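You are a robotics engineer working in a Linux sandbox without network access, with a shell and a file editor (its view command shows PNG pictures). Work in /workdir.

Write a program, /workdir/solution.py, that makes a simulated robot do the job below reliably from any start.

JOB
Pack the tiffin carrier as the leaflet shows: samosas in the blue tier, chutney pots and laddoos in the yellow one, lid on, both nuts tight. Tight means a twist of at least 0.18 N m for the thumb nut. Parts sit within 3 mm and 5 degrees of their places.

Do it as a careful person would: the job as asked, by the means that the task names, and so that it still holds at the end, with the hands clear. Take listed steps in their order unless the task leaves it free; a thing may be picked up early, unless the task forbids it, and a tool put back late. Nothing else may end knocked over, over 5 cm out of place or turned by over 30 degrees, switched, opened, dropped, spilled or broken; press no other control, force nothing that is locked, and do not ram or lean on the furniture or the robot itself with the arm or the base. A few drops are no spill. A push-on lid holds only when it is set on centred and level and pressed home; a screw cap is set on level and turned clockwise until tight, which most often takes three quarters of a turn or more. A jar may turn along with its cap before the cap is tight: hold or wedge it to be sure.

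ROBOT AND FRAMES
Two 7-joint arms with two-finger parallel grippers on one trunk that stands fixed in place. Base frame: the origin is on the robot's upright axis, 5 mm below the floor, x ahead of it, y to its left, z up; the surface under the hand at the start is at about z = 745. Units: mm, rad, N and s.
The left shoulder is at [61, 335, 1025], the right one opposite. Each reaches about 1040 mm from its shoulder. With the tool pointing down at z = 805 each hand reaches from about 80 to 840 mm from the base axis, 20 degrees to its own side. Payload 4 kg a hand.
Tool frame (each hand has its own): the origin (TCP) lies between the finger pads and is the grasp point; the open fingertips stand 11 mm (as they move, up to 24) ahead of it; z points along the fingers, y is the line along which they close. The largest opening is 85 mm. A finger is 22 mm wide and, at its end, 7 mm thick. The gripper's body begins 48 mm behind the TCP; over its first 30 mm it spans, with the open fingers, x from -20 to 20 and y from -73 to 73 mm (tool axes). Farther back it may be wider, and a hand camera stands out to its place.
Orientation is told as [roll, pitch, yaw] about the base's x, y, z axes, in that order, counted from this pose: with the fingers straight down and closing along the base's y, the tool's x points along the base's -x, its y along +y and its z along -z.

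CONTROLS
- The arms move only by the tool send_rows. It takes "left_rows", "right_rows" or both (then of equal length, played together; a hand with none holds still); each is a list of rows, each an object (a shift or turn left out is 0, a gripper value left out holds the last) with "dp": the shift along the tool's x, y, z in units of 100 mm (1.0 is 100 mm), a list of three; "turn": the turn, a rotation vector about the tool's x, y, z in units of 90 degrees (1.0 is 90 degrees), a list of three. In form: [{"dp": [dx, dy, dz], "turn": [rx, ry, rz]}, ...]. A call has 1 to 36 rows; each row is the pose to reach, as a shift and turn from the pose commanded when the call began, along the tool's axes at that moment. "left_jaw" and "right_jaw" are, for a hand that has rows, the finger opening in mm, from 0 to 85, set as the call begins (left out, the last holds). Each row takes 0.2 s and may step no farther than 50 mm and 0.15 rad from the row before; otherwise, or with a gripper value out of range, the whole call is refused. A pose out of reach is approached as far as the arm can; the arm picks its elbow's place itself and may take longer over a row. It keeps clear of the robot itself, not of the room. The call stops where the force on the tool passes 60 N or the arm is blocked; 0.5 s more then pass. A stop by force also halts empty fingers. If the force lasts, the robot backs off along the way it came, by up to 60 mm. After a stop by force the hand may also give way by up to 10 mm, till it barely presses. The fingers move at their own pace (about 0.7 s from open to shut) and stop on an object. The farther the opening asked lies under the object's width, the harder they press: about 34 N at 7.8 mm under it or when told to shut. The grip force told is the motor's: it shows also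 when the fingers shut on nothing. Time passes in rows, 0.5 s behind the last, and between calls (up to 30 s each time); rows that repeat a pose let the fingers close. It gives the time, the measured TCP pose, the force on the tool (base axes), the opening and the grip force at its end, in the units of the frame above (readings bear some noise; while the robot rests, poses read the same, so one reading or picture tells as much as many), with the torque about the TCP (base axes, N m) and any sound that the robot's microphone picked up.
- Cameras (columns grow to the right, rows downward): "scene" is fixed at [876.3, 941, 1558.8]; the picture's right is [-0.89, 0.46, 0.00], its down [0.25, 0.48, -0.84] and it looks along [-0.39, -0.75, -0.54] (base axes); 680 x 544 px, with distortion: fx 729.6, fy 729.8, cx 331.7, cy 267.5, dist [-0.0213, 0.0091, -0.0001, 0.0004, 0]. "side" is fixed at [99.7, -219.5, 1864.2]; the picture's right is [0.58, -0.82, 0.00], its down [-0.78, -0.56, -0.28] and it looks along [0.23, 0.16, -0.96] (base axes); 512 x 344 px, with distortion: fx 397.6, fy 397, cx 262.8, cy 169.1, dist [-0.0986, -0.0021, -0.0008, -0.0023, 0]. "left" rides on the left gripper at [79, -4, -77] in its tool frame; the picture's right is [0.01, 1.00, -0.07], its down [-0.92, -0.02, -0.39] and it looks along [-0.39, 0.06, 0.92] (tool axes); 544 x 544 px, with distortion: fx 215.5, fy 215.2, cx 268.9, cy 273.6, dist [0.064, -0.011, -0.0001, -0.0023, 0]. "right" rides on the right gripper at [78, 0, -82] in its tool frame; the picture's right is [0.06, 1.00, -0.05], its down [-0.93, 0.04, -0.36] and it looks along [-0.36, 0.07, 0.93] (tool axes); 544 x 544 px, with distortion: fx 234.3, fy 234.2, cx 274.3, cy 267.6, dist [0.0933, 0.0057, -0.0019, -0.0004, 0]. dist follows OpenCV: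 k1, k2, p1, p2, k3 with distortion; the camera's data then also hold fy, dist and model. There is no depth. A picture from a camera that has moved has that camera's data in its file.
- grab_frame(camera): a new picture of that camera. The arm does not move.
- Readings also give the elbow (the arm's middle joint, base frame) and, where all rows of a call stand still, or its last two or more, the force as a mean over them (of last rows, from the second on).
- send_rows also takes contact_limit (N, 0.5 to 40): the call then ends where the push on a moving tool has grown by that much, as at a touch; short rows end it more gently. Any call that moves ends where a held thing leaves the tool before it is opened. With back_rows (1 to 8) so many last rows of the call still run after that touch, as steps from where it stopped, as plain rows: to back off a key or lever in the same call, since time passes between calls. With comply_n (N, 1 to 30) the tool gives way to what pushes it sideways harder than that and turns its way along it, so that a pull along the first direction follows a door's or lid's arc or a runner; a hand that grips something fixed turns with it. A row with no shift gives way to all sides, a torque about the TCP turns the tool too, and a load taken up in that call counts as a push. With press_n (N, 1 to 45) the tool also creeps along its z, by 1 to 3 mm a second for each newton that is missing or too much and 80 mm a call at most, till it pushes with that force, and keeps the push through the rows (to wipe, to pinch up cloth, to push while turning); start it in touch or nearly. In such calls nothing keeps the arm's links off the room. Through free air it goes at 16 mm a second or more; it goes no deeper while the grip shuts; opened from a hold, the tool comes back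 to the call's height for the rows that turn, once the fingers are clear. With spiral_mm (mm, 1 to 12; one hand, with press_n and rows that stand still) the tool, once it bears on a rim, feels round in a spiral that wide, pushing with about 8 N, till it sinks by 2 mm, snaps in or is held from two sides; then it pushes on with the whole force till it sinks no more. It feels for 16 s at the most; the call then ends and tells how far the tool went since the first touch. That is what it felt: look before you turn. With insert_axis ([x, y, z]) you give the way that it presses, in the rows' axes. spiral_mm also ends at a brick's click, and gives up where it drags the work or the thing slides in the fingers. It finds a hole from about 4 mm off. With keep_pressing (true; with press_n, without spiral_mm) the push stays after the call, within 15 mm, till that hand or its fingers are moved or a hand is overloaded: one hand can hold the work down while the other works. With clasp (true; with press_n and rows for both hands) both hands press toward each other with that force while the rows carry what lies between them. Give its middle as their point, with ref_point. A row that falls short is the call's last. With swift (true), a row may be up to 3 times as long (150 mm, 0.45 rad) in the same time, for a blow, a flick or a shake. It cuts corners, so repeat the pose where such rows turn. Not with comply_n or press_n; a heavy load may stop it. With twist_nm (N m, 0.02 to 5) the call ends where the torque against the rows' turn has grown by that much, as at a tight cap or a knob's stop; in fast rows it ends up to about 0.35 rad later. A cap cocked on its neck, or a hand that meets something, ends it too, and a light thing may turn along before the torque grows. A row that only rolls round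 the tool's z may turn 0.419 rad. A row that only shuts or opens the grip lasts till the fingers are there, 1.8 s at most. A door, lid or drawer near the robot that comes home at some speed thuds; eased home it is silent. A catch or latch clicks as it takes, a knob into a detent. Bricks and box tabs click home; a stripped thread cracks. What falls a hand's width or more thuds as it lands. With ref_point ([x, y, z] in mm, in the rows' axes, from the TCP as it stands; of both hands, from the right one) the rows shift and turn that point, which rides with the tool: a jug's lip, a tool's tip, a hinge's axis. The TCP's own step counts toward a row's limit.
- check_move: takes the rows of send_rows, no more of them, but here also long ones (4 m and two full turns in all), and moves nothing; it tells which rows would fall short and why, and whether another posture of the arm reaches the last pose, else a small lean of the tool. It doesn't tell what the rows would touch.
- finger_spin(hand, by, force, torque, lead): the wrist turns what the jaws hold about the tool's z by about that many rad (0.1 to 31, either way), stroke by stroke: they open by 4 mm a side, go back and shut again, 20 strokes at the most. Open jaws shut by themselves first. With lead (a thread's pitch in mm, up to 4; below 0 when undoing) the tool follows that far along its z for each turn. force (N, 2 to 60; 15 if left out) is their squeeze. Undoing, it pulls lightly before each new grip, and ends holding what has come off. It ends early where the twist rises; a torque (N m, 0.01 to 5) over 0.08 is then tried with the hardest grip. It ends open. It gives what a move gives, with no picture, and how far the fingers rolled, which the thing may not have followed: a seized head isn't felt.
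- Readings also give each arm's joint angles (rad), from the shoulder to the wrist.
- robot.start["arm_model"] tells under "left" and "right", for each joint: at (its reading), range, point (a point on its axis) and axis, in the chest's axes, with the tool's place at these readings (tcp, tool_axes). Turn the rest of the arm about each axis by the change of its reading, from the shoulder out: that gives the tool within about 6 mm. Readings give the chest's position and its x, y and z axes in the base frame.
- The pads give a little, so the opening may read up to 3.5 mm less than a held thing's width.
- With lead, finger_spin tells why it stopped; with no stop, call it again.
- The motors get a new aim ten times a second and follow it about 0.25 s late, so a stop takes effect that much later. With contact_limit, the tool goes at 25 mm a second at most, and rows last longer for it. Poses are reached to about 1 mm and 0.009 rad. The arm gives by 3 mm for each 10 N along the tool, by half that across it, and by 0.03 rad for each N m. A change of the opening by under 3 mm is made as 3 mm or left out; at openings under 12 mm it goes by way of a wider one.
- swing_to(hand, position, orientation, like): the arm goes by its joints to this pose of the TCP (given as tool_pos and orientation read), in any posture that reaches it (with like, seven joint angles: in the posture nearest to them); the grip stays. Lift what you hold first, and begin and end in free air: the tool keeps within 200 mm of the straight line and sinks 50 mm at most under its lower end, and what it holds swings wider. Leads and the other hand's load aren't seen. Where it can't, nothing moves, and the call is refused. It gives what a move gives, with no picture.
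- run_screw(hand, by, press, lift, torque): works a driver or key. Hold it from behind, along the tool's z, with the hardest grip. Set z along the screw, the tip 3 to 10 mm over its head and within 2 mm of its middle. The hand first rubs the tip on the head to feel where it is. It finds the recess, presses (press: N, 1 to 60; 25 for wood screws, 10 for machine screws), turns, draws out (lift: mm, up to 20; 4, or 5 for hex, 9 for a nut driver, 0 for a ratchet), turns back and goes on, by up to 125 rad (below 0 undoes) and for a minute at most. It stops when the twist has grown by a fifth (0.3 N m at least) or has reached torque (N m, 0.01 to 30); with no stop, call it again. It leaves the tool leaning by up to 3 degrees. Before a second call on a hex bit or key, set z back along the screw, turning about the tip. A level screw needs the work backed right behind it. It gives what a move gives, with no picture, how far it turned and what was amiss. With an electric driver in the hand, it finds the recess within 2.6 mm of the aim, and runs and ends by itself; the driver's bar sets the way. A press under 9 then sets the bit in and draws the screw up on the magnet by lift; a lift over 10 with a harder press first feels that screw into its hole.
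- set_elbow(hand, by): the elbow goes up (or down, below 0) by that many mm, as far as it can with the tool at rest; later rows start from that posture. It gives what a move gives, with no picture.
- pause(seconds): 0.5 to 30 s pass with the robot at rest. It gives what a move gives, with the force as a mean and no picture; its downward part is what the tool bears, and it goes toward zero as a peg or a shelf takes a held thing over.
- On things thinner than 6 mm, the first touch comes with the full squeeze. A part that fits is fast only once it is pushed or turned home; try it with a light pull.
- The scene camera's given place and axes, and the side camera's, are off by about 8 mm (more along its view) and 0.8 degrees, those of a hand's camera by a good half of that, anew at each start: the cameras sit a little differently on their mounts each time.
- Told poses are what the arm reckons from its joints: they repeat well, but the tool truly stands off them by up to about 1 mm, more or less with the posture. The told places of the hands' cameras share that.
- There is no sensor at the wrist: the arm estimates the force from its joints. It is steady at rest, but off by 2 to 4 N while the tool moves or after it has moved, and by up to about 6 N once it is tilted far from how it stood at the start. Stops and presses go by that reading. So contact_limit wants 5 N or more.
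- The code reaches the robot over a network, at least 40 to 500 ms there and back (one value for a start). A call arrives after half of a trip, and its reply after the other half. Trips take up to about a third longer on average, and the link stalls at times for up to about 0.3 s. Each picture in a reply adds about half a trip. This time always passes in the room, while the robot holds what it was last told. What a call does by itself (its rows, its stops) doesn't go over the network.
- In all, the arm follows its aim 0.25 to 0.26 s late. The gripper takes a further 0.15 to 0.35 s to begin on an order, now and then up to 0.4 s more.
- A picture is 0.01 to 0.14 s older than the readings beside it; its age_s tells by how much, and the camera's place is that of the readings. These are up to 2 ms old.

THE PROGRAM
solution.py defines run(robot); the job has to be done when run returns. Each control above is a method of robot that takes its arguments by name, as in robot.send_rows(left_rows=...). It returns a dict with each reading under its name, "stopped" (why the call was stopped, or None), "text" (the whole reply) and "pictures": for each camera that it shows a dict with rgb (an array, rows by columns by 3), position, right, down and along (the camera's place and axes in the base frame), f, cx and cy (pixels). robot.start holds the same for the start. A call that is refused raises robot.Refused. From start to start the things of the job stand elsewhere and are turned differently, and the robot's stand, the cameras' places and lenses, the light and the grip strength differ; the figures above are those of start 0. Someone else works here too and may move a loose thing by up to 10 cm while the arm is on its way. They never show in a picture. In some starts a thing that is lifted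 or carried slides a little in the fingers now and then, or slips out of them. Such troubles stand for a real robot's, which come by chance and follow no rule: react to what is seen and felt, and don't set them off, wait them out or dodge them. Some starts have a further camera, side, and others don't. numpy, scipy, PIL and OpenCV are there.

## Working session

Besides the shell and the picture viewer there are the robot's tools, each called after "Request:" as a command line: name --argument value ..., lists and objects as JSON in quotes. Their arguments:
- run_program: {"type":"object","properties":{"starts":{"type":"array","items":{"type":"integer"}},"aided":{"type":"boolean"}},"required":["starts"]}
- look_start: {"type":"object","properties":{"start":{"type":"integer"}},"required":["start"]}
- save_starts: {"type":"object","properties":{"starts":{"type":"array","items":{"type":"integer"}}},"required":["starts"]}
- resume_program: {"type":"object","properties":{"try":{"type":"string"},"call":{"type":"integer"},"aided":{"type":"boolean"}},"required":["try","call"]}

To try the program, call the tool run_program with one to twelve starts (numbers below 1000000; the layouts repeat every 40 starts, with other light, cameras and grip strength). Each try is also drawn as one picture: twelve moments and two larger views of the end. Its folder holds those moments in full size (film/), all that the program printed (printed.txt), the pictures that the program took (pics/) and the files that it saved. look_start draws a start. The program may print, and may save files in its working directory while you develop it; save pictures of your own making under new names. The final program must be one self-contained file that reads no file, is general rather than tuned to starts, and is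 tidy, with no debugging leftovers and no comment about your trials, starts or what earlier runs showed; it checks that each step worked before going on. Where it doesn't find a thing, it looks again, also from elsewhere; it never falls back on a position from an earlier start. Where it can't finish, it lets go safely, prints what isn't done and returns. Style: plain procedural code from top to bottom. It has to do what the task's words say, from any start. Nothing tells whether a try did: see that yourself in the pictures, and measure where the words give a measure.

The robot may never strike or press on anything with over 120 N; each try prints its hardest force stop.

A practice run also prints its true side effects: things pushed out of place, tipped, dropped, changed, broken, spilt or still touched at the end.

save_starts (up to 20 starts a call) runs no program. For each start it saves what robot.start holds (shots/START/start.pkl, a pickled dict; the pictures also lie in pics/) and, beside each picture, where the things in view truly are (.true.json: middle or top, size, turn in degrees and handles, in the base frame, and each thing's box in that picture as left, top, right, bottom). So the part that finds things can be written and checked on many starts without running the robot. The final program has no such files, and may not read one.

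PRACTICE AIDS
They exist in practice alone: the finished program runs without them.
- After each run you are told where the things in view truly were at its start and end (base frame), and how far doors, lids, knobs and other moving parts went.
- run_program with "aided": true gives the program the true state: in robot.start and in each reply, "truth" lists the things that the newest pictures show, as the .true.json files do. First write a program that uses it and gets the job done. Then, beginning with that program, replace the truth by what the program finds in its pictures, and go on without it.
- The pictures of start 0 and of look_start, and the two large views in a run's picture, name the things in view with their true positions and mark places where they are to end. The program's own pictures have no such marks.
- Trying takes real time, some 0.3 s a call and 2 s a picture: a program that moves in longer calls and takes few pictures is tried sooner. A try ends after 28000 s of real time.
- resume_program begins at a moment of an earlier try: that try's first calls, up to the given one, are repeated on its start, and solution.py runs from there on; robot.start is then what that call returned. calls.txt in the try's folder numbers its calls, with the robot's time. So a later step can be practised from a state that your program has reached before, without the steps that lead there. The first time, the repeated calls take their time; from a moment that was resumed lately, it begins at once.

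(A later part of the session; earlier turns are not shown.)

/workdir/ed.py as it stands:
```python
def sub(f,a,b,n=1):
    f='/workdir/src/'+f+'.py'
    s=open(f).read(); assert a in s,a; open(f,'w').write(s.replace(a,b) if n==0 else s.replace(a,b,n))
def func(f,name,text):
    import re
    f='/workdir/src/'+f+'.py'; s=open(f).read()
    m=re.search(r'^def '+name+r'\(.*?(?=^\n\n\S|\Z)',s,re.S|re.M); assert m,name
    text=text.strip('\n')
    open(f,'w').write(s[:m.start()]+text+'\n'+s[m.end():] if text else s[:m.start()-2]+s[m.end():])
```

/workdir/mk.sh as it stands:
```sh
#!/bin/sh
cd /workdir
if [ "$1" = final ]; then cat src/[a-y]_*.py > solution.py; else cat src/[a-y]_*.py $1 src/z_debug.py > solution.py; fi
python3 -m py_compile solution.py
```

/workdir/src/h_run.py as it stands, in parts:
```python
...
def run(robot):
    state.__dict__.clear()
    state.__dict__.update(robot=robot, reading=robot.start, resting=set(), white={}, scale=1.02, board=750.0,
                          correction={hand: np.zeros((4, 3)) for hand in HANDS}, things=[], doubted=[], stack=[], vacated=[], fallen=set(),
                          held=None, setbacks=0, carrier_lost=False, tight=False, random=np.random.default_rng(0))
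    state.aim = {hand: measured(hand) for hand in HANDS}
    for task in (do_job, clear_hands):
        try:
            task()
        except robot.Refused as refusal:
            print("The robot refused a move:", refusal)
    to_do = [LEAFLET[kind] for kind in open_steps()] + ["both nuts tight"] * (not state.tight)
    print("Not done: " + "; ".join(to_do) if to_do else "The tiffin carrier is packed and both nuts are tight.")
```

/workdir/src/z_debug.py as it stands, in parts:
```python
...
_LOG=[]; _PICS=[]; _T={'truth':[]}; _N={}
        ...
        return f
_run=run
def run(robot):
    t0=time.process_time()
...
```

```bash
cd /workdir && cat src/b_shapes.py src/d_motion.py
```

```text
# ---------------------------------------------------------------- the parts' shapes

BOARD_THICKNESS = 8.0
ROD_SPAN, ROD_TOP = 86.0, 105.6
TIER_RADIUS, TIER_INSIDE, TIER_HEIGHT, TIER_FLOOR, DIVIDER_TOP = 75.4, 71.6, 39.8, 4.1, 16.6
QUARTER_RADIUS = {"samosa": 42.2, "pot": 43.35, "laddoo": 43.0}
SEAT = {"frame": 0.0, "blue": 7.2, "yellow": 47.0, "lid": 86.7, "nut": 92.4}
EAR_UNDERSIDE = {"blue": 28.2, "yellow": 28.2, "lid": 0.0}
COUNT = {"blue": 1, "yellow": 1, "lid": 1, "frame": 1, "pot": 2, "samosa": 4, "laddoo": 2, "nut": 2}
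TIERS = ("blue", "yellow")
SOFT = ("samosa", "laddoo")
DELICATE = SOFT + ("pot",)
SMALL = ("samosa", "pot", "laddoo", "nut")
LARGE = ("blue", "yellow", "lid", "frame")
CONTENTS = {"frame": (), "blue": ("samosa",), "yellow": ("pot", "laddoo"), "lid": ("nut",)}

WARM = np.array([0.7, 0.3, -1.0], np.float32)
GREEN = np.array([-1.6, 2.0, -0.4], np.float32)
BLUE = np.array([-1.0, 0.0, 1.0], np.float32)
BRASS = np.array([0.7, 0.3, -0.75], np.float32)
DARK = np.full(3, -0.6, np.float32)


def lathe(profile, x=0.0, y=0.0, sides=36):
    a = np.arange(sides) * 2 * np.pi / sides
    return np.vstack([np.c_[x + r * np.cos(a), y + r * np.sin(a), np.full(sides, z)] for r, z in profile])


def box(x, y, z):
    return np.array([[a, b, c] for a in x for b in y for c in z], float)


def tier_shape(colour, rings):
    parts = [(lathe([(TIER_RADIUS, 1), (TIER_RADIUS, TIER_HEIGHT)], sides=90), colour),
             (box((-70, 70), (-1.8, 1.8), (TIER_FLOOR, DIVIDER_TOP)), -colour),
             (box((-1.8, 1.8), (-70, 70), (TIER_FLOOR, DIVIDER_TOP)), -colour)]
    surface = [lathe([(TIER_RADIUS, TIER_HEIGHT), (TIER_INSIDE, TIER_HEIGHT)], sides=72),
               np.linspace([-70, 0, DIVIDER_TOP], [70, 0, DIVIDER_TOP], 36),
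               np.linspace([0, -70, DIVIDER_TOP], [0, 70, DIVIDER_TOP], 36)]
    for side in (-1, 1):
        ear = lathe([(11.3, 37.8)], side * ROD_SPAN)
        parts += [(ear, None), (lathe([(3.5, 37.8)], side * ROD_SPAN), None)]
        surface.append(ear[::3])
        if rings:
            parts.append((lathe([(23.8, TIER_FLOOR), (23.8, 13)], side * 30.65, side * 30.65), -colour))
    return SimpleNamespace(parts=parts, surface=np.vstack(surface), radius=TIER_RADIUS, height=TIER_HEIGHT,
                           waist=25.0, period=np.pi)


def frame_shape():
    parts = [(lathe([(75.5, SEAT["blue"])], sides=90), None)]
    surface = [parts[0][0]]
    for side in (-1, 1):
        x = side * ROD_SPAN
        parts += [(box((side * 75, side * 96), (-9.6, 9.6), (SEAT["blue"],)), None),
                  (lathe([(2.7, SEAT["blue"]), (2.7, ROD_TOP)], x, sides=18), None)]
        surface += [parts[-2][0], lathe([(2.9, z) for z in (30, 55, 80, ROD_TOP)], x, sides=6)]
    return SimpleNamespace(parts=parts, surface=np.vstack(surface), radius=75.5, height=SEAT["blue"],
                           waist=SEAT["blue"], period=np.pi)


def lid_shape():
    handle = lathe([(6.35, -22.65), (6.35, 22.65)], sides=18)[:, [0, 2, 1]] + 32.3 * UP
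    parts = [(lathe([(75.2, 5.65)], sides=90), None), (handle, DARK)]
    surface = [parts[0][0], box((-5, 5), np.linspace(-34, 34, 9), (38,))]
    for side in (-1, 1):
        ear = lathe([(11.3, 5.65)], side * ROD_SPAN)
        parts += [(ear, None), (lathe([(3.5, 5.65)], side * ROD_SPAN), None)]
        surface.append(ear[::3])
    return SimpleNamespace(parts=parts, surface=np.vstack(surface), radius=75.2, height=5.65, waist=5.65,
                           period=np.pi)


def samosa_shape():
    layers = [np.vstack([lathe([(r, z)], *core * heading(a)[:2], sides=18) for a in np.radians([0, 120, 240])])
              for core, r, z in ((17.5, 1.7, 0), (22.5, 5.1, 8.7), (22.5, 5.1, 12.0), (17.5, 1.7, 20.7))]
    corners = np.linspace(layers[2][::3], layers[3][::3], 5).reshape(-1, 3)
    surface = np.vstack([corners, lathe([(16.5, 12), (10, 20.7)], sides=6)])
    return SimpleNamespace(parts=[(np.vstack(layers), WARM)], surface=surface, radius=20.0, height=20.7,
                           waist=10.4, period=2 * np.pi / 3)


def round_shape(profile, colour, waist):
    return SimpleNamespace(parts=[(lathe(profile), colour)], surface=lathe(profile, sides=14),
                           radius=max(profile)[0], height=profile[-1][1], waist=waist, period=0.0)


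def nut_shape():
    shape = round_shape([(12.8, 0), (12.8, 14)], BRASS, 12.0)
    shape.parts = [(lathe([(12.8, 14)]), BRASS), (lathe([(2.9, 14)]), DARK)]
    return shape


# parts: convex pieces whose outlines show in pictures, each with the colour that marks its inside;
# surface: points that the gripper has to keep clear of; period: the turn after which it looks alike.
SHAPES = {
    "blue": tier_shape(BLUE, rings=False),
    "yellow": tier_shape(WARM, rings=True),
    "frame": frame_shape(),
    "lid": lid_shape(),
    "samosa": samosa_shape(),
    "pot": round_shape([(18.4, 0), (19.4, 2), (20.7, 26), (20.7, 30.2), (19.6, 31.4)], GREEN, 18.0),
    "laddoo": round_shape([(9.7, 0), (15.1, 5.2), (17.6, 13.6), (15.4, 23.2), (8.5, 29.7), (2, 30.9)], WARM, 14.5),
    "nut": nut_shape(),
}


def make_thing(kind, p, R):
    return SimpleNamespace(kind=kind, p=np.array(p, float), R=np.array(R, float), score=0.0, packed=False, tries=0)


def at(thing, local):
    """Points of a thing's nominal shape in the base frame."""
    return thing.p + state.scale * np.asarray(local, float) @ thing.R.T


def middle(thing):
    return at(thing, SHAPES[thing.kind].waist * UP)


def turned(thing, vector):
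    """A copy of a thing, turned about its middle."""
    copy = make_thing(thing.kind, thing.p, rotation(vector) @ thing.R)
    copy.p += middle(thing) - middle(copy)
    return copy


def lowest(thing):
    shape = SHAPES[thing.kind]
    return min(thing.p[2], at(thing, np.vstack([shape.parts[0][0], shape.surface]))[:, 2].min())


def tilt(thing):
    return norm(lean_of(thing.R[:, 2]))


def apart(p, q):
    """The distance as seen from above."""
    return norm((p - q)[..., :2])


def the(kind):
    return next(t for t in state.things if t.kind == kind)


def fingertip(opening):
    """How far the fingertips stand ahead of the TCP."""
    return np.interp(opening, [12, 26, 36, 45, 55, 70, 85], [24, 23.6, 22.8, 21.7, 19.8, 15.9, 10.7])


# ---------------------------------------------------------------- moving the arms

PARK = {hand: np.array([270.0, 350.0 * SIDE[hand], 1060.0]) for hand in HANDS}


def measured(hand):
    angles = state.reading[hand + "_orientation"]
    return np.array(state.reading[hand + "_tool_pos"], float), Rotation.from_euler("xyz", angles).as_matrix() @ FINGERS_DOWN


def opening(hand):
    return state.reading[hand + "_grip_width"]


def squeeze(hand):
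    return state.reading[hand + "_finger_force"]


def cruise_height():
    """The TCP height at which the hand, and anything in it, passes over the rods and the lid's handle."""
    return state.board + 36 + 132 * state.scale


def winding(hand, p, R, near=2.95):
    """How far the last joint is wound from its one end, 0 to 2 pi, with the tool in this pose."""
    turn = SIDE[hand] * (yaw_and_lean(R)[0] - bearing(p - HAND_LENGTH * R[:, 2] - SHOULDER[hand]))
    return near + wrap(turn - near)


def wound(hand, p, amount):
    """The axes of the upright tool at p with this winding."""
    return tool_axes(bearing(p - SHOULDER[hand]) + SIDE[hand] * amount)


def reachable(hand, p, R):
    """Whether the arm takes this pose within its joints' ranges and clear of the other, parked hand."""
    wrist = p - HAND_LENGTH * R[:, 2]
    arm = wrist - SHOULDER[hand]
    length = norm(arm)
    if not 248 < length < 720 or apart(wrist, SHOULDER[hand]) < 170:
        return False
    slope = np.arcsin(arm[2] / length) - np.arccos((length ** 2 + FOREARM ** 2 - UPPER_ARM ** 2) / (2 * length * FOREARM))
    forearm = heading(bearing(arm)) * np.cos(slope) + UP * np.sin(slope)
    room = min(apart(p, PARK[OTHER[hand]]), apart(wrist, PARK[OTHER[hand]]))
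    bend = np.arccos(np.clip(forearm @ R[:, 2], -1, 1))
    least_bend = 0.0 if R[2, 2] < -0.995 else 0.45
    return least_bend <= bend < 1.88 and room > 200 and 0.2 < winding(hand, p, R) < 5.65


def play(paths, jaw=None, **options):
    """Sends each of these hands through its poses, a row for each, in one call. Gives the reason if it was stopped."""
    for hand, poses in paths.items():
        p0, R0 = state.aim[hand]
        options[hand + "_rows"] = [{"dp": ((p - p0) @ R0 / 100).tolist(),
                                    "turn": (rotation_vector(R0.T @ R) / (np.pi / 2)).tolist()} for p, R in poses]
        if jaw is not None:
            options[hand + "_jaw"] = float(np.clip(jaw, 0, 85))
    state.reading = state.robot.send_rows(**options)
    for hand, poses in paths.items():
        state.aim[hand] = measured(hand) if state.reading["stopped"] else poses[-1]
    return state.reading["stopped"]


def send(hand, poses, jaw=None, **options):
    """Sends the tool through any number of poses. Gives the reason if it was stopped."""
    poses = [pose for start, end in zip([state.aim[hand]] + poses, poses) for pose in line(start, end, 49)]
    for first in range(0, len(poses), 36):
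        if play({hand: poses[first:first + 36]}, jaw, **options):
            break
    return state.reading["stopped"]


def line(start, end, step):
    """The poses along a straight move."""
    (p0, R0), (p1, R1) = start, end
    turn = rotation_vector(R1 @ R0.T)
    count = int(max(1, np.ceil(norm(p1 - p0) / step), np.ceil(norm(turn) / 0.145)))
    return [(p0 + (p1 - p0) * k / count, rotation(turn * k / count) @ R0) for k in range(1, count + 1)]


def move(hand, p, R=None, step=30, jaw=None, **options):
    """Moves straight, by step mm a row. Gives the reason if it was stopped."""
    R = state.aim[hand][1] if R is None else R
    return send(hand, line(state.aim[hand], (p, R), step) + [(p, R)], jaw, **options)


def move_by(hand, shift, step=30, **options):
    return move(hand, state.aim[hand][0] + shift, step=step, **options)


def set_jaw(hand, jaw):
    aim = state.aim[hand]
    if send(hand, [aim] * 5, jaw):
        send(hand, [aim] * 3)


def travel(hand, p, R, jaw=None):
    """Goes up, across above everything, and down to a pose. Tells whether it got there."""
    if OTHER[hand] not in state.resting:
        park(OTHER[hand])
    state.resting.discard(hand)
    return cross(hand, p, R, jaw)


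def wrist_turn(hand, p, R):
    """The turn about the vertical that takes the tool to a pose without passing the last joint's ends."""
    p0, R0 = state.aim[hand]
    now = winding(hand, p0, R0, np.pi - state.reading[hand + "_joint angles"][6])
    rough = SIDE[hand] * (winding(hand, p, R) - now)
    return rough + wrap(yaw_and_lean(R)[0] - yaw_and_lean(R0)[0] - rough)


def cross(hand, p, R, jaw=None):
    """Like travel, but leaves the other hand where it is."""
    p0, R0 = state.aim[hand]
    (yaw0, lean0), (_, lean1) = yaw_and_lean(R0), yaw_and_lean(R)
    turn = wrist_turn(hand, p, R)
    a, b = (np.r_[q[:2], max(q[2], cruise_height())] for q in (p0, p))
    count = int(max(1, np.ceil(norm(b - a) / (35 if state.held else 48)), np.ceil((abs(turn) + norm(lean1 - lean0)) / 0.14)))
    poses = line((p0, R0), (a, R0), 30) + [(a, R0)] if a[2] > p0[2] + 1 else []
    poses += [(a + (b - a) * s, tool_axes(yaw0 + turn * s, lean0 + (lean1 - lean0) * s)) for s in np.arange(1, count + 1) / count]
    if b[2] > p[2] + 1:
        poses += [(b, R)] + line((b, R), (p, R), 25)
    stopped = send(hand, poses + [(p, R)], jaw)
    if arrived(hand, p, R):
        return True
    state.aim[hand] = measured(hand)
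    if not stopped:
        unwind(hand)
    return False


def arrived(hand, p, R):
    p1, R1 = measured(hand)
    return norm(p1 - p) < 6 and norm(rotation_vector(R1 @ R.T)) < 0.05


def unwind(hand):
    """Brings an arm that fell short back to its plain posture, with the elbow up."""
    move_by(hand, max(0, cruise_height() + 60 - state.aim[hand][0][2]) * UP)
    p = PARK[hand] + [100, 0, 0]
    try:
        state.reading = state.robot.swing_to(hand=hand, position=p.tolist(), orientation=[0, 0, SIDE[hand] * 1.0],
                                             like=[0, 0.2, 0, 1.8, 0, 1.15, np.pi - 1.0])
    except state.robot.Refused:
        pass
    state.aim[hand] = measured(hand)


def park(hand):
    cross(hand, PARK[hand], wound(hand, PARK[hand], 0.5))
    state.resting.add(hand)


def settle(hand, p, R, lever=0.0):
    """Puts the tool exactly over p. The joints stick a little, so it always comes in from the same side."""
    bias, twist = np.zeros(3), 0.0
    detour = spin(bearing(p - SHOULDER[hand])) @ [0, 4, 5]
    for _ in range(5):
        goal = (p + bias, spin(twist) @ R)
        aside = (goal[0] + detour, spin(0.03) @ goal[1])
        send(hand, line(state.aim[hand], aside, 25) + [aside] + line(aside, goal, 3.5) + [goal])
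        p1, R1 = measured(hand)
        error, turn = p - p1, rotation_vector(R @ R1.T)[2]
        if norm(error[:2]) + abs(turn) * lever < 0.45:
            break
        bias, twist = bias + error, twist + turn


# ---------------------------------------------------------------- looking

def picture(hand):
    data = state.robot.grab_frame(camera=hand)["pictures"][hand]
    return make_picture(hand, data, measured(hand), opening(hand))


def view_place(target, R, ahead, aside):
    """The TCP's place at cruise height from which the camera sees the target at these slopes off the tool's axis."""
    ray = R @ [-ahead, aside, 1]
    offset = R @ CAMERA_MOUNT
    return target - offset + ray * (cruise_height() + offset[2] - target[2]) / ray[2]


def pictures_of(hand, target, slopes, R=None):
    """Pictures of a point from above, one for each pair of slopes, from as near as the arm gets."""
    R = state.aim[hand][1] if R is None else R
    pics = []
    for ahead, aside in slopes:
        p = view_place(target, R, ahead, aside)
        outward = (p - HAND_LENGTH * R[:, 2] - SHOULDER[hand]) * [1, 1, 0]
        p += outward * (np.clip(norm(outward), 220, 675) / norm(outward) - 1)
        amount = winding(hand, p, R, winding(hand, target, R))
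        if travel(hand, p, spin(SIDE[hand] * (np.clip(amount, 0.2, 5.65) - amount)) @ R):
            pics.append(picture(hand))
    return pics


def views_round(thing):
    """Close, slanting pictures of a thing from all round, as far as there is room for the hand."""
    hand = min(HANDS, key=lambda h: abs(apart(thing.p, SHOULDER[h]) - 420))
    points = obstacles(thing, thing.p)
    pics = []
    for amount in np.linspace(0.4, 5.5, 6):
        R = wound(hand, thing.p, amount)
        places = [middle(thing) - R @ [ahead, 0, height] for height in (65, 85, 110, 150) for ahead in (-50, 0, 80)]
        places = [p for p in places if within_reach(hand, p, R) and clearance(p, R, 70, 70, points) > 8]
        if places and travel(hand, places[0], R, 70):
            pics.append(picture(hand))
    return pics


def survey(hand, shift=(0, 0, 0)):
    """Pictures of one hand's half of the work from high above."""
    pics = []
    for x, y in ((480, 320), (650, 300), (600, 80), (470, 40)):
        p = np.array([x, y * SIDE[hand], 1070.0]) + shift
        if travel(hand, p, wound(hand, p, 0.3), jaw=50):
            pics.append(picture(hand))
    return pics


def calibration_views(hand, target):
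    """Pictures with the wrist turned and leaning in many ways, which tell how the camera sits on the hand."""
    pics = []
    outward = bearing(target - SHOULDER[hand])
    for amount, way, lean in ((0.8, 1.9, 0.5), (1.6, 0, 0), (2.8, -1.9, 0.5), (4.0, 1.9, 0.45), (5.0, 0, 0)):
        R = rotation(lean * heading(outward + SIDE[hand] * way + np.pi / 2)) @ wound(hand, target, amount)
        if travel(hand, view_place(target, R, 0.1, 0) - 25 * R[:, 2], R):
            pics.append(picture(hand))
    return pics


def first_look():
    """Calibrates the hand cameras on the coloured things, then finds all things and the board's height."""
    pics = []
    for hand in HANDS:
        overview = survey(hand)
        for pic in overview:
            detect(TIERS, [pic])
            detect(("pot", "samosa"), [pic])
        depth = np.mean([t.p[0] for t in state.things] or [WORK_MIDDLE[0]])
        target = np.array([np.clip(depth + 30, 440, 560), 100 * SIDE[hand] - 40, state.board])
        pics += overview + calibration_views(hand, target)
    if state.things:
        fit(state.things, pics, (14, 10, 7, 4, 3, 2), calibrate=True)
        state.board = np.median([t.p[2] for t in state.things])
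    state.things = []
    detect_all(pics)
    if state.things:
        fit(state.things, pics, (3, 2, 1.5, 1.5), calibrate=True)
        state.board = np.median([t.p[2] for t in state.things])
    state.footings = [t.p[:2] for t in state.things if abs(t.p[2] - state.board) < 3 and tilt(t) < 0.05]
    state.back = max((t.p[0] for t in state.things), default=WORK_MIDDLE[0]) + 45


def detect_all(pics, height=0.0):
    for kinds in (TIERS, ("lid",), ("frame",), SMALL):
        detect(kinds, pics, height)


def search(kind):
    """Looks over the whole work for missing things, from other places each time."""
    pics = []
    for shift in ((0, 0, 0), (-70, 40, -60), (10, -50, 0)):
        if missing(kind):
            for hand in HANDS:
                pics += survey(hand, shift)
            if state.stack:
                locate_carrier(pics)
            for thing in [t for t in state.things if not t.packed and agreement(t, nearest_pictures(t, pics), 2) < 0.5]:
                forget(thing)
            for height in (0, 25, 50, 75, 95):
                detect_all(pics, height)
            if missing(kind):
                detect_leaning(kind, pics)
    return not missing(kind)


def forget(thing):
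    state.things = [t for t in state.things if t is not thing]


def locate_carrier(pics):
    """Finds the carrier by its topmost part, and takes along all that is packed. Tells whether it was seen."""
    top = state.stack[-1]
    p, R = top.p, top.R
    if not locate(top, pics):
        return False
    turn = spin(wrap(bearing(top.R[:, 0]) - bearing(R[:, 0]), np.pi))
    top.R = turn @ R
    for thing in state.things:
        if thing.packed and thing is not top:
            thing.p, thing.R = top.p + turn @ (thing.p - p), turn @ thing.R
    frame = state.stack[0]
    if top is not frame:
        frame.p, frame.R = at(top, -SEAT[top.kind] * UP), top.R
        fit_rods(frame, pics, 0.5)
    return True


def check_neighbours(thing, pics):
    """Finds anew the things round this one that are no longer where they were."""
    for other in state.things:
        if other is thing or (other.packed and other is not state.stack[-1]) or apart(other.p, thing.p) > 230:
            continue
        clear = [pic for pic in pics if in_view(pic, at(other, SHAPES[other.kind].parts[0][0])).mean() > 0.7]
        if clear and agreement(other, clear, 2.5) < 0.45:
            locate_carrier(pics) if other.packed else locate(other, pics)
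```

```bash
cd /workdir && cat src/e_plan.py; cat ev.py; ls runs 2>/dev/null | tail -5; ls; nproc
```

```text
# ---------------------------------------------------------------- choosing grips and places

# For each grip: the width between the fingers, the play added to take hold and the play added to let go.
GRIP = {"samosa": (44.2, 13, 3), "laddoo": (35.1, 14, 4), "pot": (40.7, 13, 4), "nut": (24.7, 13, 10),
        "cross": (25.5, 10, 9), "wall": (3.8, 16, 12), "lid": (12.8, 22, 14), "frame": (5.8, 26, 18)}


def in_carrier(thing):
    return thing.kind in DELICATE and bool(state.stack) and apart(thing.p, state.stack[0].p) < TIER_INSIDE


def grips(thing):
    """The ways to take a thing: the tool's pose, the jaw's openings and how much each way is disliked."""
    kind, axes = thing.kind, thing.R
    pitches = [(0, a, 0) for a in (0, -0.2, 0.2, -0.4, 0.4)]
    if kind in TIERS:
        diagonals = np.radians([135, 45] if kind == "blue" else [135])
        holds = [("cross", (0, 0, TIER_FLOOR), a, -2.4, pitches[:1], 0) for a in diagonals]
        holds += [("wall", 73.5 * heading(a) + 31 * UP, a, 9, pitches, 60) for a in np.radians([50, 90, 130, -50, -90, -130])]
    elif kind == "lid":
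        holds = [(kind, (0, 0, 32.3), 0, 12, [(a, b, 0) for a in (0, -0.15, 0.15, -0.3, 0.3) for _, b, _ in pitches], 0)]
    elif kind == "frame":
        holds = [(kind, (side * ROD_SPAN, 0, 68), 0, 17, pitches, 0) for side in (-1, 1)]
    elif kind == "samosa":
        holds = [(kind, 5.6 * heading(a) + 10.4 * UP, a, 3.9, pitches, 0) for a in np.radians([0, 120, 240])]
    else:
        height, depth = {"pot": (28, 10), "laddoo": (13.6, 5), "nut": (7, 3.8)}[kind]
        lean = lean_of(thing.R[:, 2])
        axes = rotation(lean)
        ways = bearing(lean) + np.arange(1 if np.sin(norm(lean)) > 0.6 else 12) * np.pi / 12
        if norm(lean) > 0.1:
            pitches = [(0, side * norm(lean) + a, 0) for side in (-1, 1) for a in np.linspace(-0.9, 0.9, 13)]
        if norm(lean) > 0.7:
            height, depth = SHAPES[kind].height / 2, 5
        holds = [(kind, height * UP, a, depth, pitches, 0) for a in ways]
    options = []
    for name, point, closing, depth, leans, dislike in holds:
        width, to_take, to_release = GRIP[name]
        to_take = 7 if in_carrier(thing) else to_take
        width *= 1 if name == "cross" else state.scale
        for flip in (-1, 1):
            for lean in leans:
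                R = axes @ tool_axes(closing + flip * np.pi / 2, lean)
                slant = norm(lean_of(-R[:, 2]))
                if slant < 1.0:
                    p = at(thing, point) + R[:, 2] * (depth - (kind == "nut") * 8 * slant - fingertip(width))
                    options.append(SimpleNamespace(name=name, p=p, R=R, width=width, take=width + to_take,
                                                   release=width + to_release, cost=dislike + 60 * slant))
    return options


def clearance(p, R, shut, jaw, points):
    """How near the gripper and its camera get to any of these points, coming along the tool's axis and closing."""
    x, y, z = ((points - p) @ R).T
    y, tip, inner, half = np.abs(y), fingertip(shut), shut / 2, jaw / 2
    pieces = [(-11, 11, inner, half + 7, tip), (-11, 11, inner, half + 10, tip - 19),
              (-14, 14, inner, half + 16, tip - 32), (-20, 20, inner, half + 32, tip - 42),
              (-20, 20, 0, 74, -48), (-46, 46, 0, 50, -76), (20, 108, 0, 30, -62)]
    gaps = [np.max([x0 - x, x - x1, y0 - y, y - y1, z - end], 0) for x0, x1, y0, y1, end in pieces]
    return np.min(gaps, initial=50)


def drop_height(p, R, grip, points):
    """From how high food has to be let go for the fingers to stay clear of the dividers and the other food."""
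    return next((h for h in np.arange(0.5, 14, 0.5) if clearance(p + h * UP, R, grip.width, grip.release, points) > 1.2),
                np.inf)


def height_of_hand(p, R, jaw):
    """The height of the lowest corner of the fingers, or of the gripper and its camera less a margin."""
    corners = [box((-11, 11), (-jaw / 2 - 7, jaw / 2 + 7), (fingertip(jaw),)), box((-60, 120), (-45, 45), (-55,))]
    return (p + np.vstack(corners) @ R.T)[:, 2].min()


def obstacles(thing, centre):
    """Points on the other things round a place."""
    near = [t for t in state.things if t is not thing and apart(t.p, centre) < 240]
    return np.vstack([np.zeros((0, 3))] + [at(t, SHAPES[t.kind].surface) for t in near])


def crowding(p, R, grip, points, floor):
    """A cost for a tight spot, and for the camera's standing towards the leaflet; infinite where the hand touches."""
    gap = clearance(p, R, grip.width, grip.take, points)
    if gap < 0.5 or height_of_hand(p, R, grip.width) < floor + 0.5:
        return np.inf
    rear = max(q[0] - 0.55 * (q[2] - state.board) for q in (p + R @ [108, 0, -62], p - 150 * R[:, 2] + [50, 0, 0]))
    return 200 / gap * (gap < 20) + 2 * max(0, rear - state.back)


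def make_place(anchor, local, yaw=None, closing=None):
    """A place for a thing, in an anchor's axes: its turn there, or for round things the way the jaws should close."""
    return SimpleNamespace(anchor=anchor, local=np.array(local, float), yaw=yaw, closing=closing)


def spot_on_board(p, yaw=None):
    return make_place(make_thing("board", (p[0], p[1], state.board), np.eye(3)), (0, 0, 0), yaw)


def turns_into(thing, grip, place):
    """The rotations that take a gripped thing into a place."""
    lean = lean_of(thing.R[:, 2] if tilt(thing) < 2.5 else -grip.R[:, 2])
    upright = rotation(-heading(bearing(lean)) * min(tilt(thing), 1.25))
    base = bearing(place.anchor.R[:, 0])
    if place.yaw is not None:
        angles = base + place.yaw - bearing(upright @ thing.R[:, 0]) + np.arange(0, 6.2, SHAPES[thing.kind].period)
    elif place.closing is not None:
        angles = base + place.closing - bearing(upright @ grip.R[:, 1]) + np.array([0, np.pi])
    else:
        angles = np.arange(8) * np.pi / 4
    return [spin(a) @ upright for a in angles]


def within_reach(hand, p, R):
    return reachable(hand, p, R) and reachable(hand, np.r_[(p - 50 * R[:, 2])[:2], cruise_height()], R)


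def plan(thing, places):
    """The best hand, grip and turn for taking a thing to one of these places, or None."""
    points, floor = obstacles(thing, thing.p), lowest(thing)
    picks = []
    for grip in grips(thing):
        hands = [hand for hand in HANDS if within_reach(hand, grip.p, grip.R)]
        cost = grip.cost + crowding(grip.p, grip.R, grip, points, floor) if hands else np.inf
        picks += [(cost + apart(grip.p, SHOULDER[hand]) / 40 + 6 * (hand in state.resting)
                   + state.random.uniform(0, 1 + 25 * state.setbacks), hand, grip) for hand in hands]
    surroundings = [obstacles(thing, at(place.anchor, place.local)) for place in places]
    best = SimpleNamespace(cost=np.inf, pick_cost=np.inf)
    for pick_cost, hand, grip in sorted(picks, key=lambda pick: pick[0]):
        if pick_cost >= best.cost - 2 or pick_cost > best.pick_cost + 15:
            break
        for number, (place, points) in enumerate(zip(places, surroundings)):
            packing = place.anchor.kind != "board"
            for turn in turns_into(thing, grip, place):
                R = turn @ grip.R
                p = at(place.anchor, place.local + SHAPES[thing.kind].waist * UP) + turn @ (grip.p - middle(thing))
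                if (packing and thing.kind in SMALL and R[2, 2] > -0.999) or not within_reach(hand, p, R):
                    continue
                if packing:
                    cost = 4 * (R[:, 0] @ (p - place.anchor.p) > 10) + 4 * drop_height(p, R, grip, points)
                else:
                    cost = number + crowding(p, R, grip, points, state.board - 1)
                cost += pick_cost + 0.5 * abs(winding(hand, p, R) - winding(hand, grip.p, grip.R))
                if cost < best.cost:
                    best = SimpleNamespace(cost=cost, pick_cost=pick_cost, hand=hand, grip=grip, place=place, R=R)
    return best if best.cost < np.inf else None


def plan_nudge(thing, place):
    """The best hand and high, light grip for sliding food that lies a little off into its place, or None."""
    goal = at(place.anchor, place.local)
    if thing.kind == "samosa":
        turn = spin(wrap(bearing(place.anchor.R[:, 0]) + place.yaw - bearing(thing.R[:, 0]), SHAPES["samosa"].period))
        width, offset, ways = 38.6, 5.1, bearing(thing.R[:, 0]) + np.radians([0, 120, 240])
    else:
        turn = np.eye(3)
        width, offset, ways = 35.0, 0.0, bearing(goal - place.anchor.p) + np.radians([90, 80, 100])
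    points = obstacles(thing, goal)
    width *= state.scale
    options = []
    for way in ways:
        reach = state.scale * (offset * heading(way) + 15 * UP) + fingertip(width) * UP
        p = np.r_[thing.p[:2], goal[2]] + reach
        for hand, R in ((hand, tool_axes(way + flip * np.pi / 2)) for hand in HANDS for flip in (-1, 1)):
            ends = [(p, R), (goal + turn @ reach, turn @ R)]
            gap = min(clearance(*end, width, width + 6, points) for end in ends)
            if gap > -1.5 and all(within_reach(hand, *end) for end in ends):
                cost = -10 * min(gap, 1.5) + 6 * (hand in state.resting) + state.random.uniform(0, 1 + 5 * state.setbacks)
                options.append(SimpleNamespace(cost=cost, hand=hand, width=width, p=p, R=R, goal=ends[1]))
    return min(options, key=lambda option: option.cost, default=None)


def plan_push(thing, place):
    """The best hand and line for the shut fingers to push food that has fallen into a tier towards its place, or None."""
    points, own = obstacles(thing, thing.p), at(thing, SHAPES[thing.kind].surface)
    shift = (at(place.anchor, place.local) - middle(thing)) * [1, 1, 0]
    centre = np.r_[middle(thing)[:2], at(place.anchor, DIVIDER_TOP * UP)[2] + fingertip(0)]
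    options = []
    for swerve, lift, quarter in product((0, -0.4, 0.4, -0.8, 0.8, -1.1, 1.1), (3, 7, 11), range(4)):
        way = heading(bearing(shift) + swerve)
        R = tool_axes(bearing(way) + quarter * np.pi / 2)
        starts = [centre + lift * UP - back * way for back in range(50, 10, -1)]
        p = next((p - 3 * way for p in starts if clearance(p, R, 0, 0, own) < 0), None)
        if p is not None and clearance(p, R, 0, 0, points) > 1:
            length = 3 + max(norm(shift) * np.cos(swerve), 3)
            cost = 20 * abs(swerve) + lift + 8 * (quarter % 2 == 0) + state.random.uniform(0, 1 + 5 * state.setbacks)
            options += [SimpleNamespace(cost=cost + 6 * (hand in state.resting), hand=hand, p=p, R=R, shift=length * way)
                        for hand in HANDS if within_reach(hand, p, R) and clearance(p + length * way, R, 0, 0, points) > 0]
    return min(options, key=lambda option: option.cost, default=None)


def board_grid(margin):
    """Points that lie this far inside the area spanned by the things that stood level on the board."""
    hull = cv2.convexHull(np.array(state.footings, np.float32))
    x, y, width, depth = cv2.boundingRect(hull)
    return np.array([(a, b, state.board) for a in range(x, x + width, 8) for b in range(y, y + depth, 8)
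                     if cv2.pointPolygonTest(hull, (float(a), float(b)), True) > margin]).reshape(-1, 3)


def distance_to(thing, points):
    """How far points are from a thing's footprint, ears included."""
    distance = apart(points, thing.p) - state.scale * (28 if thing.kind == "samosa" else SHAPES[thing.kind].radius)
    if thing.kind in LARGE:
        for side in (-1, 1):
            distance = np.minimum(distance, apart(points, at(thing, (side * ROD_SPAN, 0, 0))) - 12)
    return distance


def stretch(points):
    """The distance from the farther shoulder."""
    return np.maximum(*(apart(points, SHOULDER[hand]) for hand in HANDS))


def free_spots(thing, reserved=(), avoid=()):
    """The best free spots on the board to set a thing down, where both hands reach it if that can be."""
    grid = board_grid(14)
    radius = state.scale * (98 if thing.kind in LARGE else 28)
    others = [t for t in state.things if t is not thing] + list(reserved)
    room = np.min([distance_to(t, grid) - 12 * (t.kind == "frame") for t in others], 0) - radius
    nearest = np.minimum(*(apart(grid, SHOULDER[hand]) for hand in HANDS))
    cost = -np.minimum(room, 30) + 0.3 * np.maximum(stretch(grid) - 660, 0) + apart(grid, thing.p) / 50
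    spots = []
    for i in np.argsort(cost):
        if room[i] > 3 and 270 < nearest[i] < 680 and len(spots) < 8 and all(apart(grid[i], p) > 35 for p in [*spots, *avoid]):
            spots.append(grid[i])
    return [spot_on_board(p) for p in spots]
import sys,glob,pickle,numpy as np
np.set_printoptions(precision=1,suppress=True,linewidth=200)
def hd(a): return np.array([np.cos(a),np.sin(a)])
def errs(tr,s):
    g=lambda n:[q for q in tr if q['name']==n]; out={}
    for n,tier,angs,r in (('samosa','blue tier',(45,135,225,315),42.2),('chutney pot','yellow tier',(45,225),43.35),('laddoo','yellow tier',(135,315),43.0)):
        T=g(tier)
        if not T: continue
        T=T[0]
        for q in g(n):
            c=np.array(q['centre'][:2],float)-T['centre'][:2]; y=q['yaw']+90
            if n=='samosa': c-=5.65*s*hd(np.radians(y))
            if np.hypot(*c)>75 or not -12<q['centre'][2]-T['centre'][2]<8: continue
            a=min(angs,key=lambda a:np.hypot(*(c-r*s*hd(np.radians(a+T['yaw']))))); b=np.radians(a+T['yaw']); e=c-r*s*hd(b)
            out[n[0]+str(a)]=np.array([e@hd(b),e@hd(b+np.pi/2),(y-a-T['yaw']+60)%120-60 if n=='samosa' else 0,q['tilt']])
    return out
for pat in sys.argv[1:]:
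  for d in sorted(glob.glob('/workdir/runs/'+pat+('' if 'start' in pat else '*'))):
    P,S=pickle.load(open(d+'/dbg.pkl','rb')); last={}; hist={}; ev=[]
    for c in P:
        for k,e in errs(c['truth'],S['scale']).items():
            if k in last and (np.hypot(*(e-last[k])[:2])>2.3 or abs(e-last[k])[2:].max()>2.5): ev.append('  call %d %s %s -> %s'%(c['call'],k,last[k],e)); hist[k]=[]; last[k]=e
            last.setdefault(k,e); hist.setdefault(k,[]).append(e)
    F={k:np.mean(v[-12:],0) for k,v in hist.items()}
    print(d[14:],' '.join('%s %.1f/%.0f%s'%(k[0],np.hypot(*e[:2]),abs(e[2:]).max(),'!!' if np.hypot(*e[:2])>2.7 or abs(e[2:]).max()>4 else '') for k,e in F.items()))
    if ev: print('\n'.join(ev[:12]))
033_start3
033_start4
033_start5
033_start7
033_start8
__pycache__
cal0.npy
cam.py
collect.py
data.py
dbg.py
dev.py
dl.sh
ed.py
ev.py
fl.sh
lg.sh
lib1.py
lie.py
lie2.py
lie3.py
lie4.py
mk.sh
mont.py
nl.sh
old
pics
plane.pkl
runs
sh.sh
shots
sim.py
solution.py
src
start0
t1.py
t2.py
t3.py
t4.py
t5.py
t6.py
tr.py
v
vs.sh
x
2
```

```bash
cd /workdir && python3 - <<'E'
from ed import *
sub('h_run','''        except robot.Refused as refusal:
            print("The robot refused a move:", refusal)
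''','''        except (robot.Refused, ValueError, LookupError, StopIteration, cv2.error) as error:
            print("The work was broken off:", repr(error))
''')
sub('z_debug','''_run=run
''','''_do_job=do_job
def do_job():
    try: _do_job()
    except Exception: _LOG.append(traceback.format_exc()); print(traceback.format_exc()[-500:]); raise
_run=run
''')
E
./mk.sh
```

```text
(no output)
```

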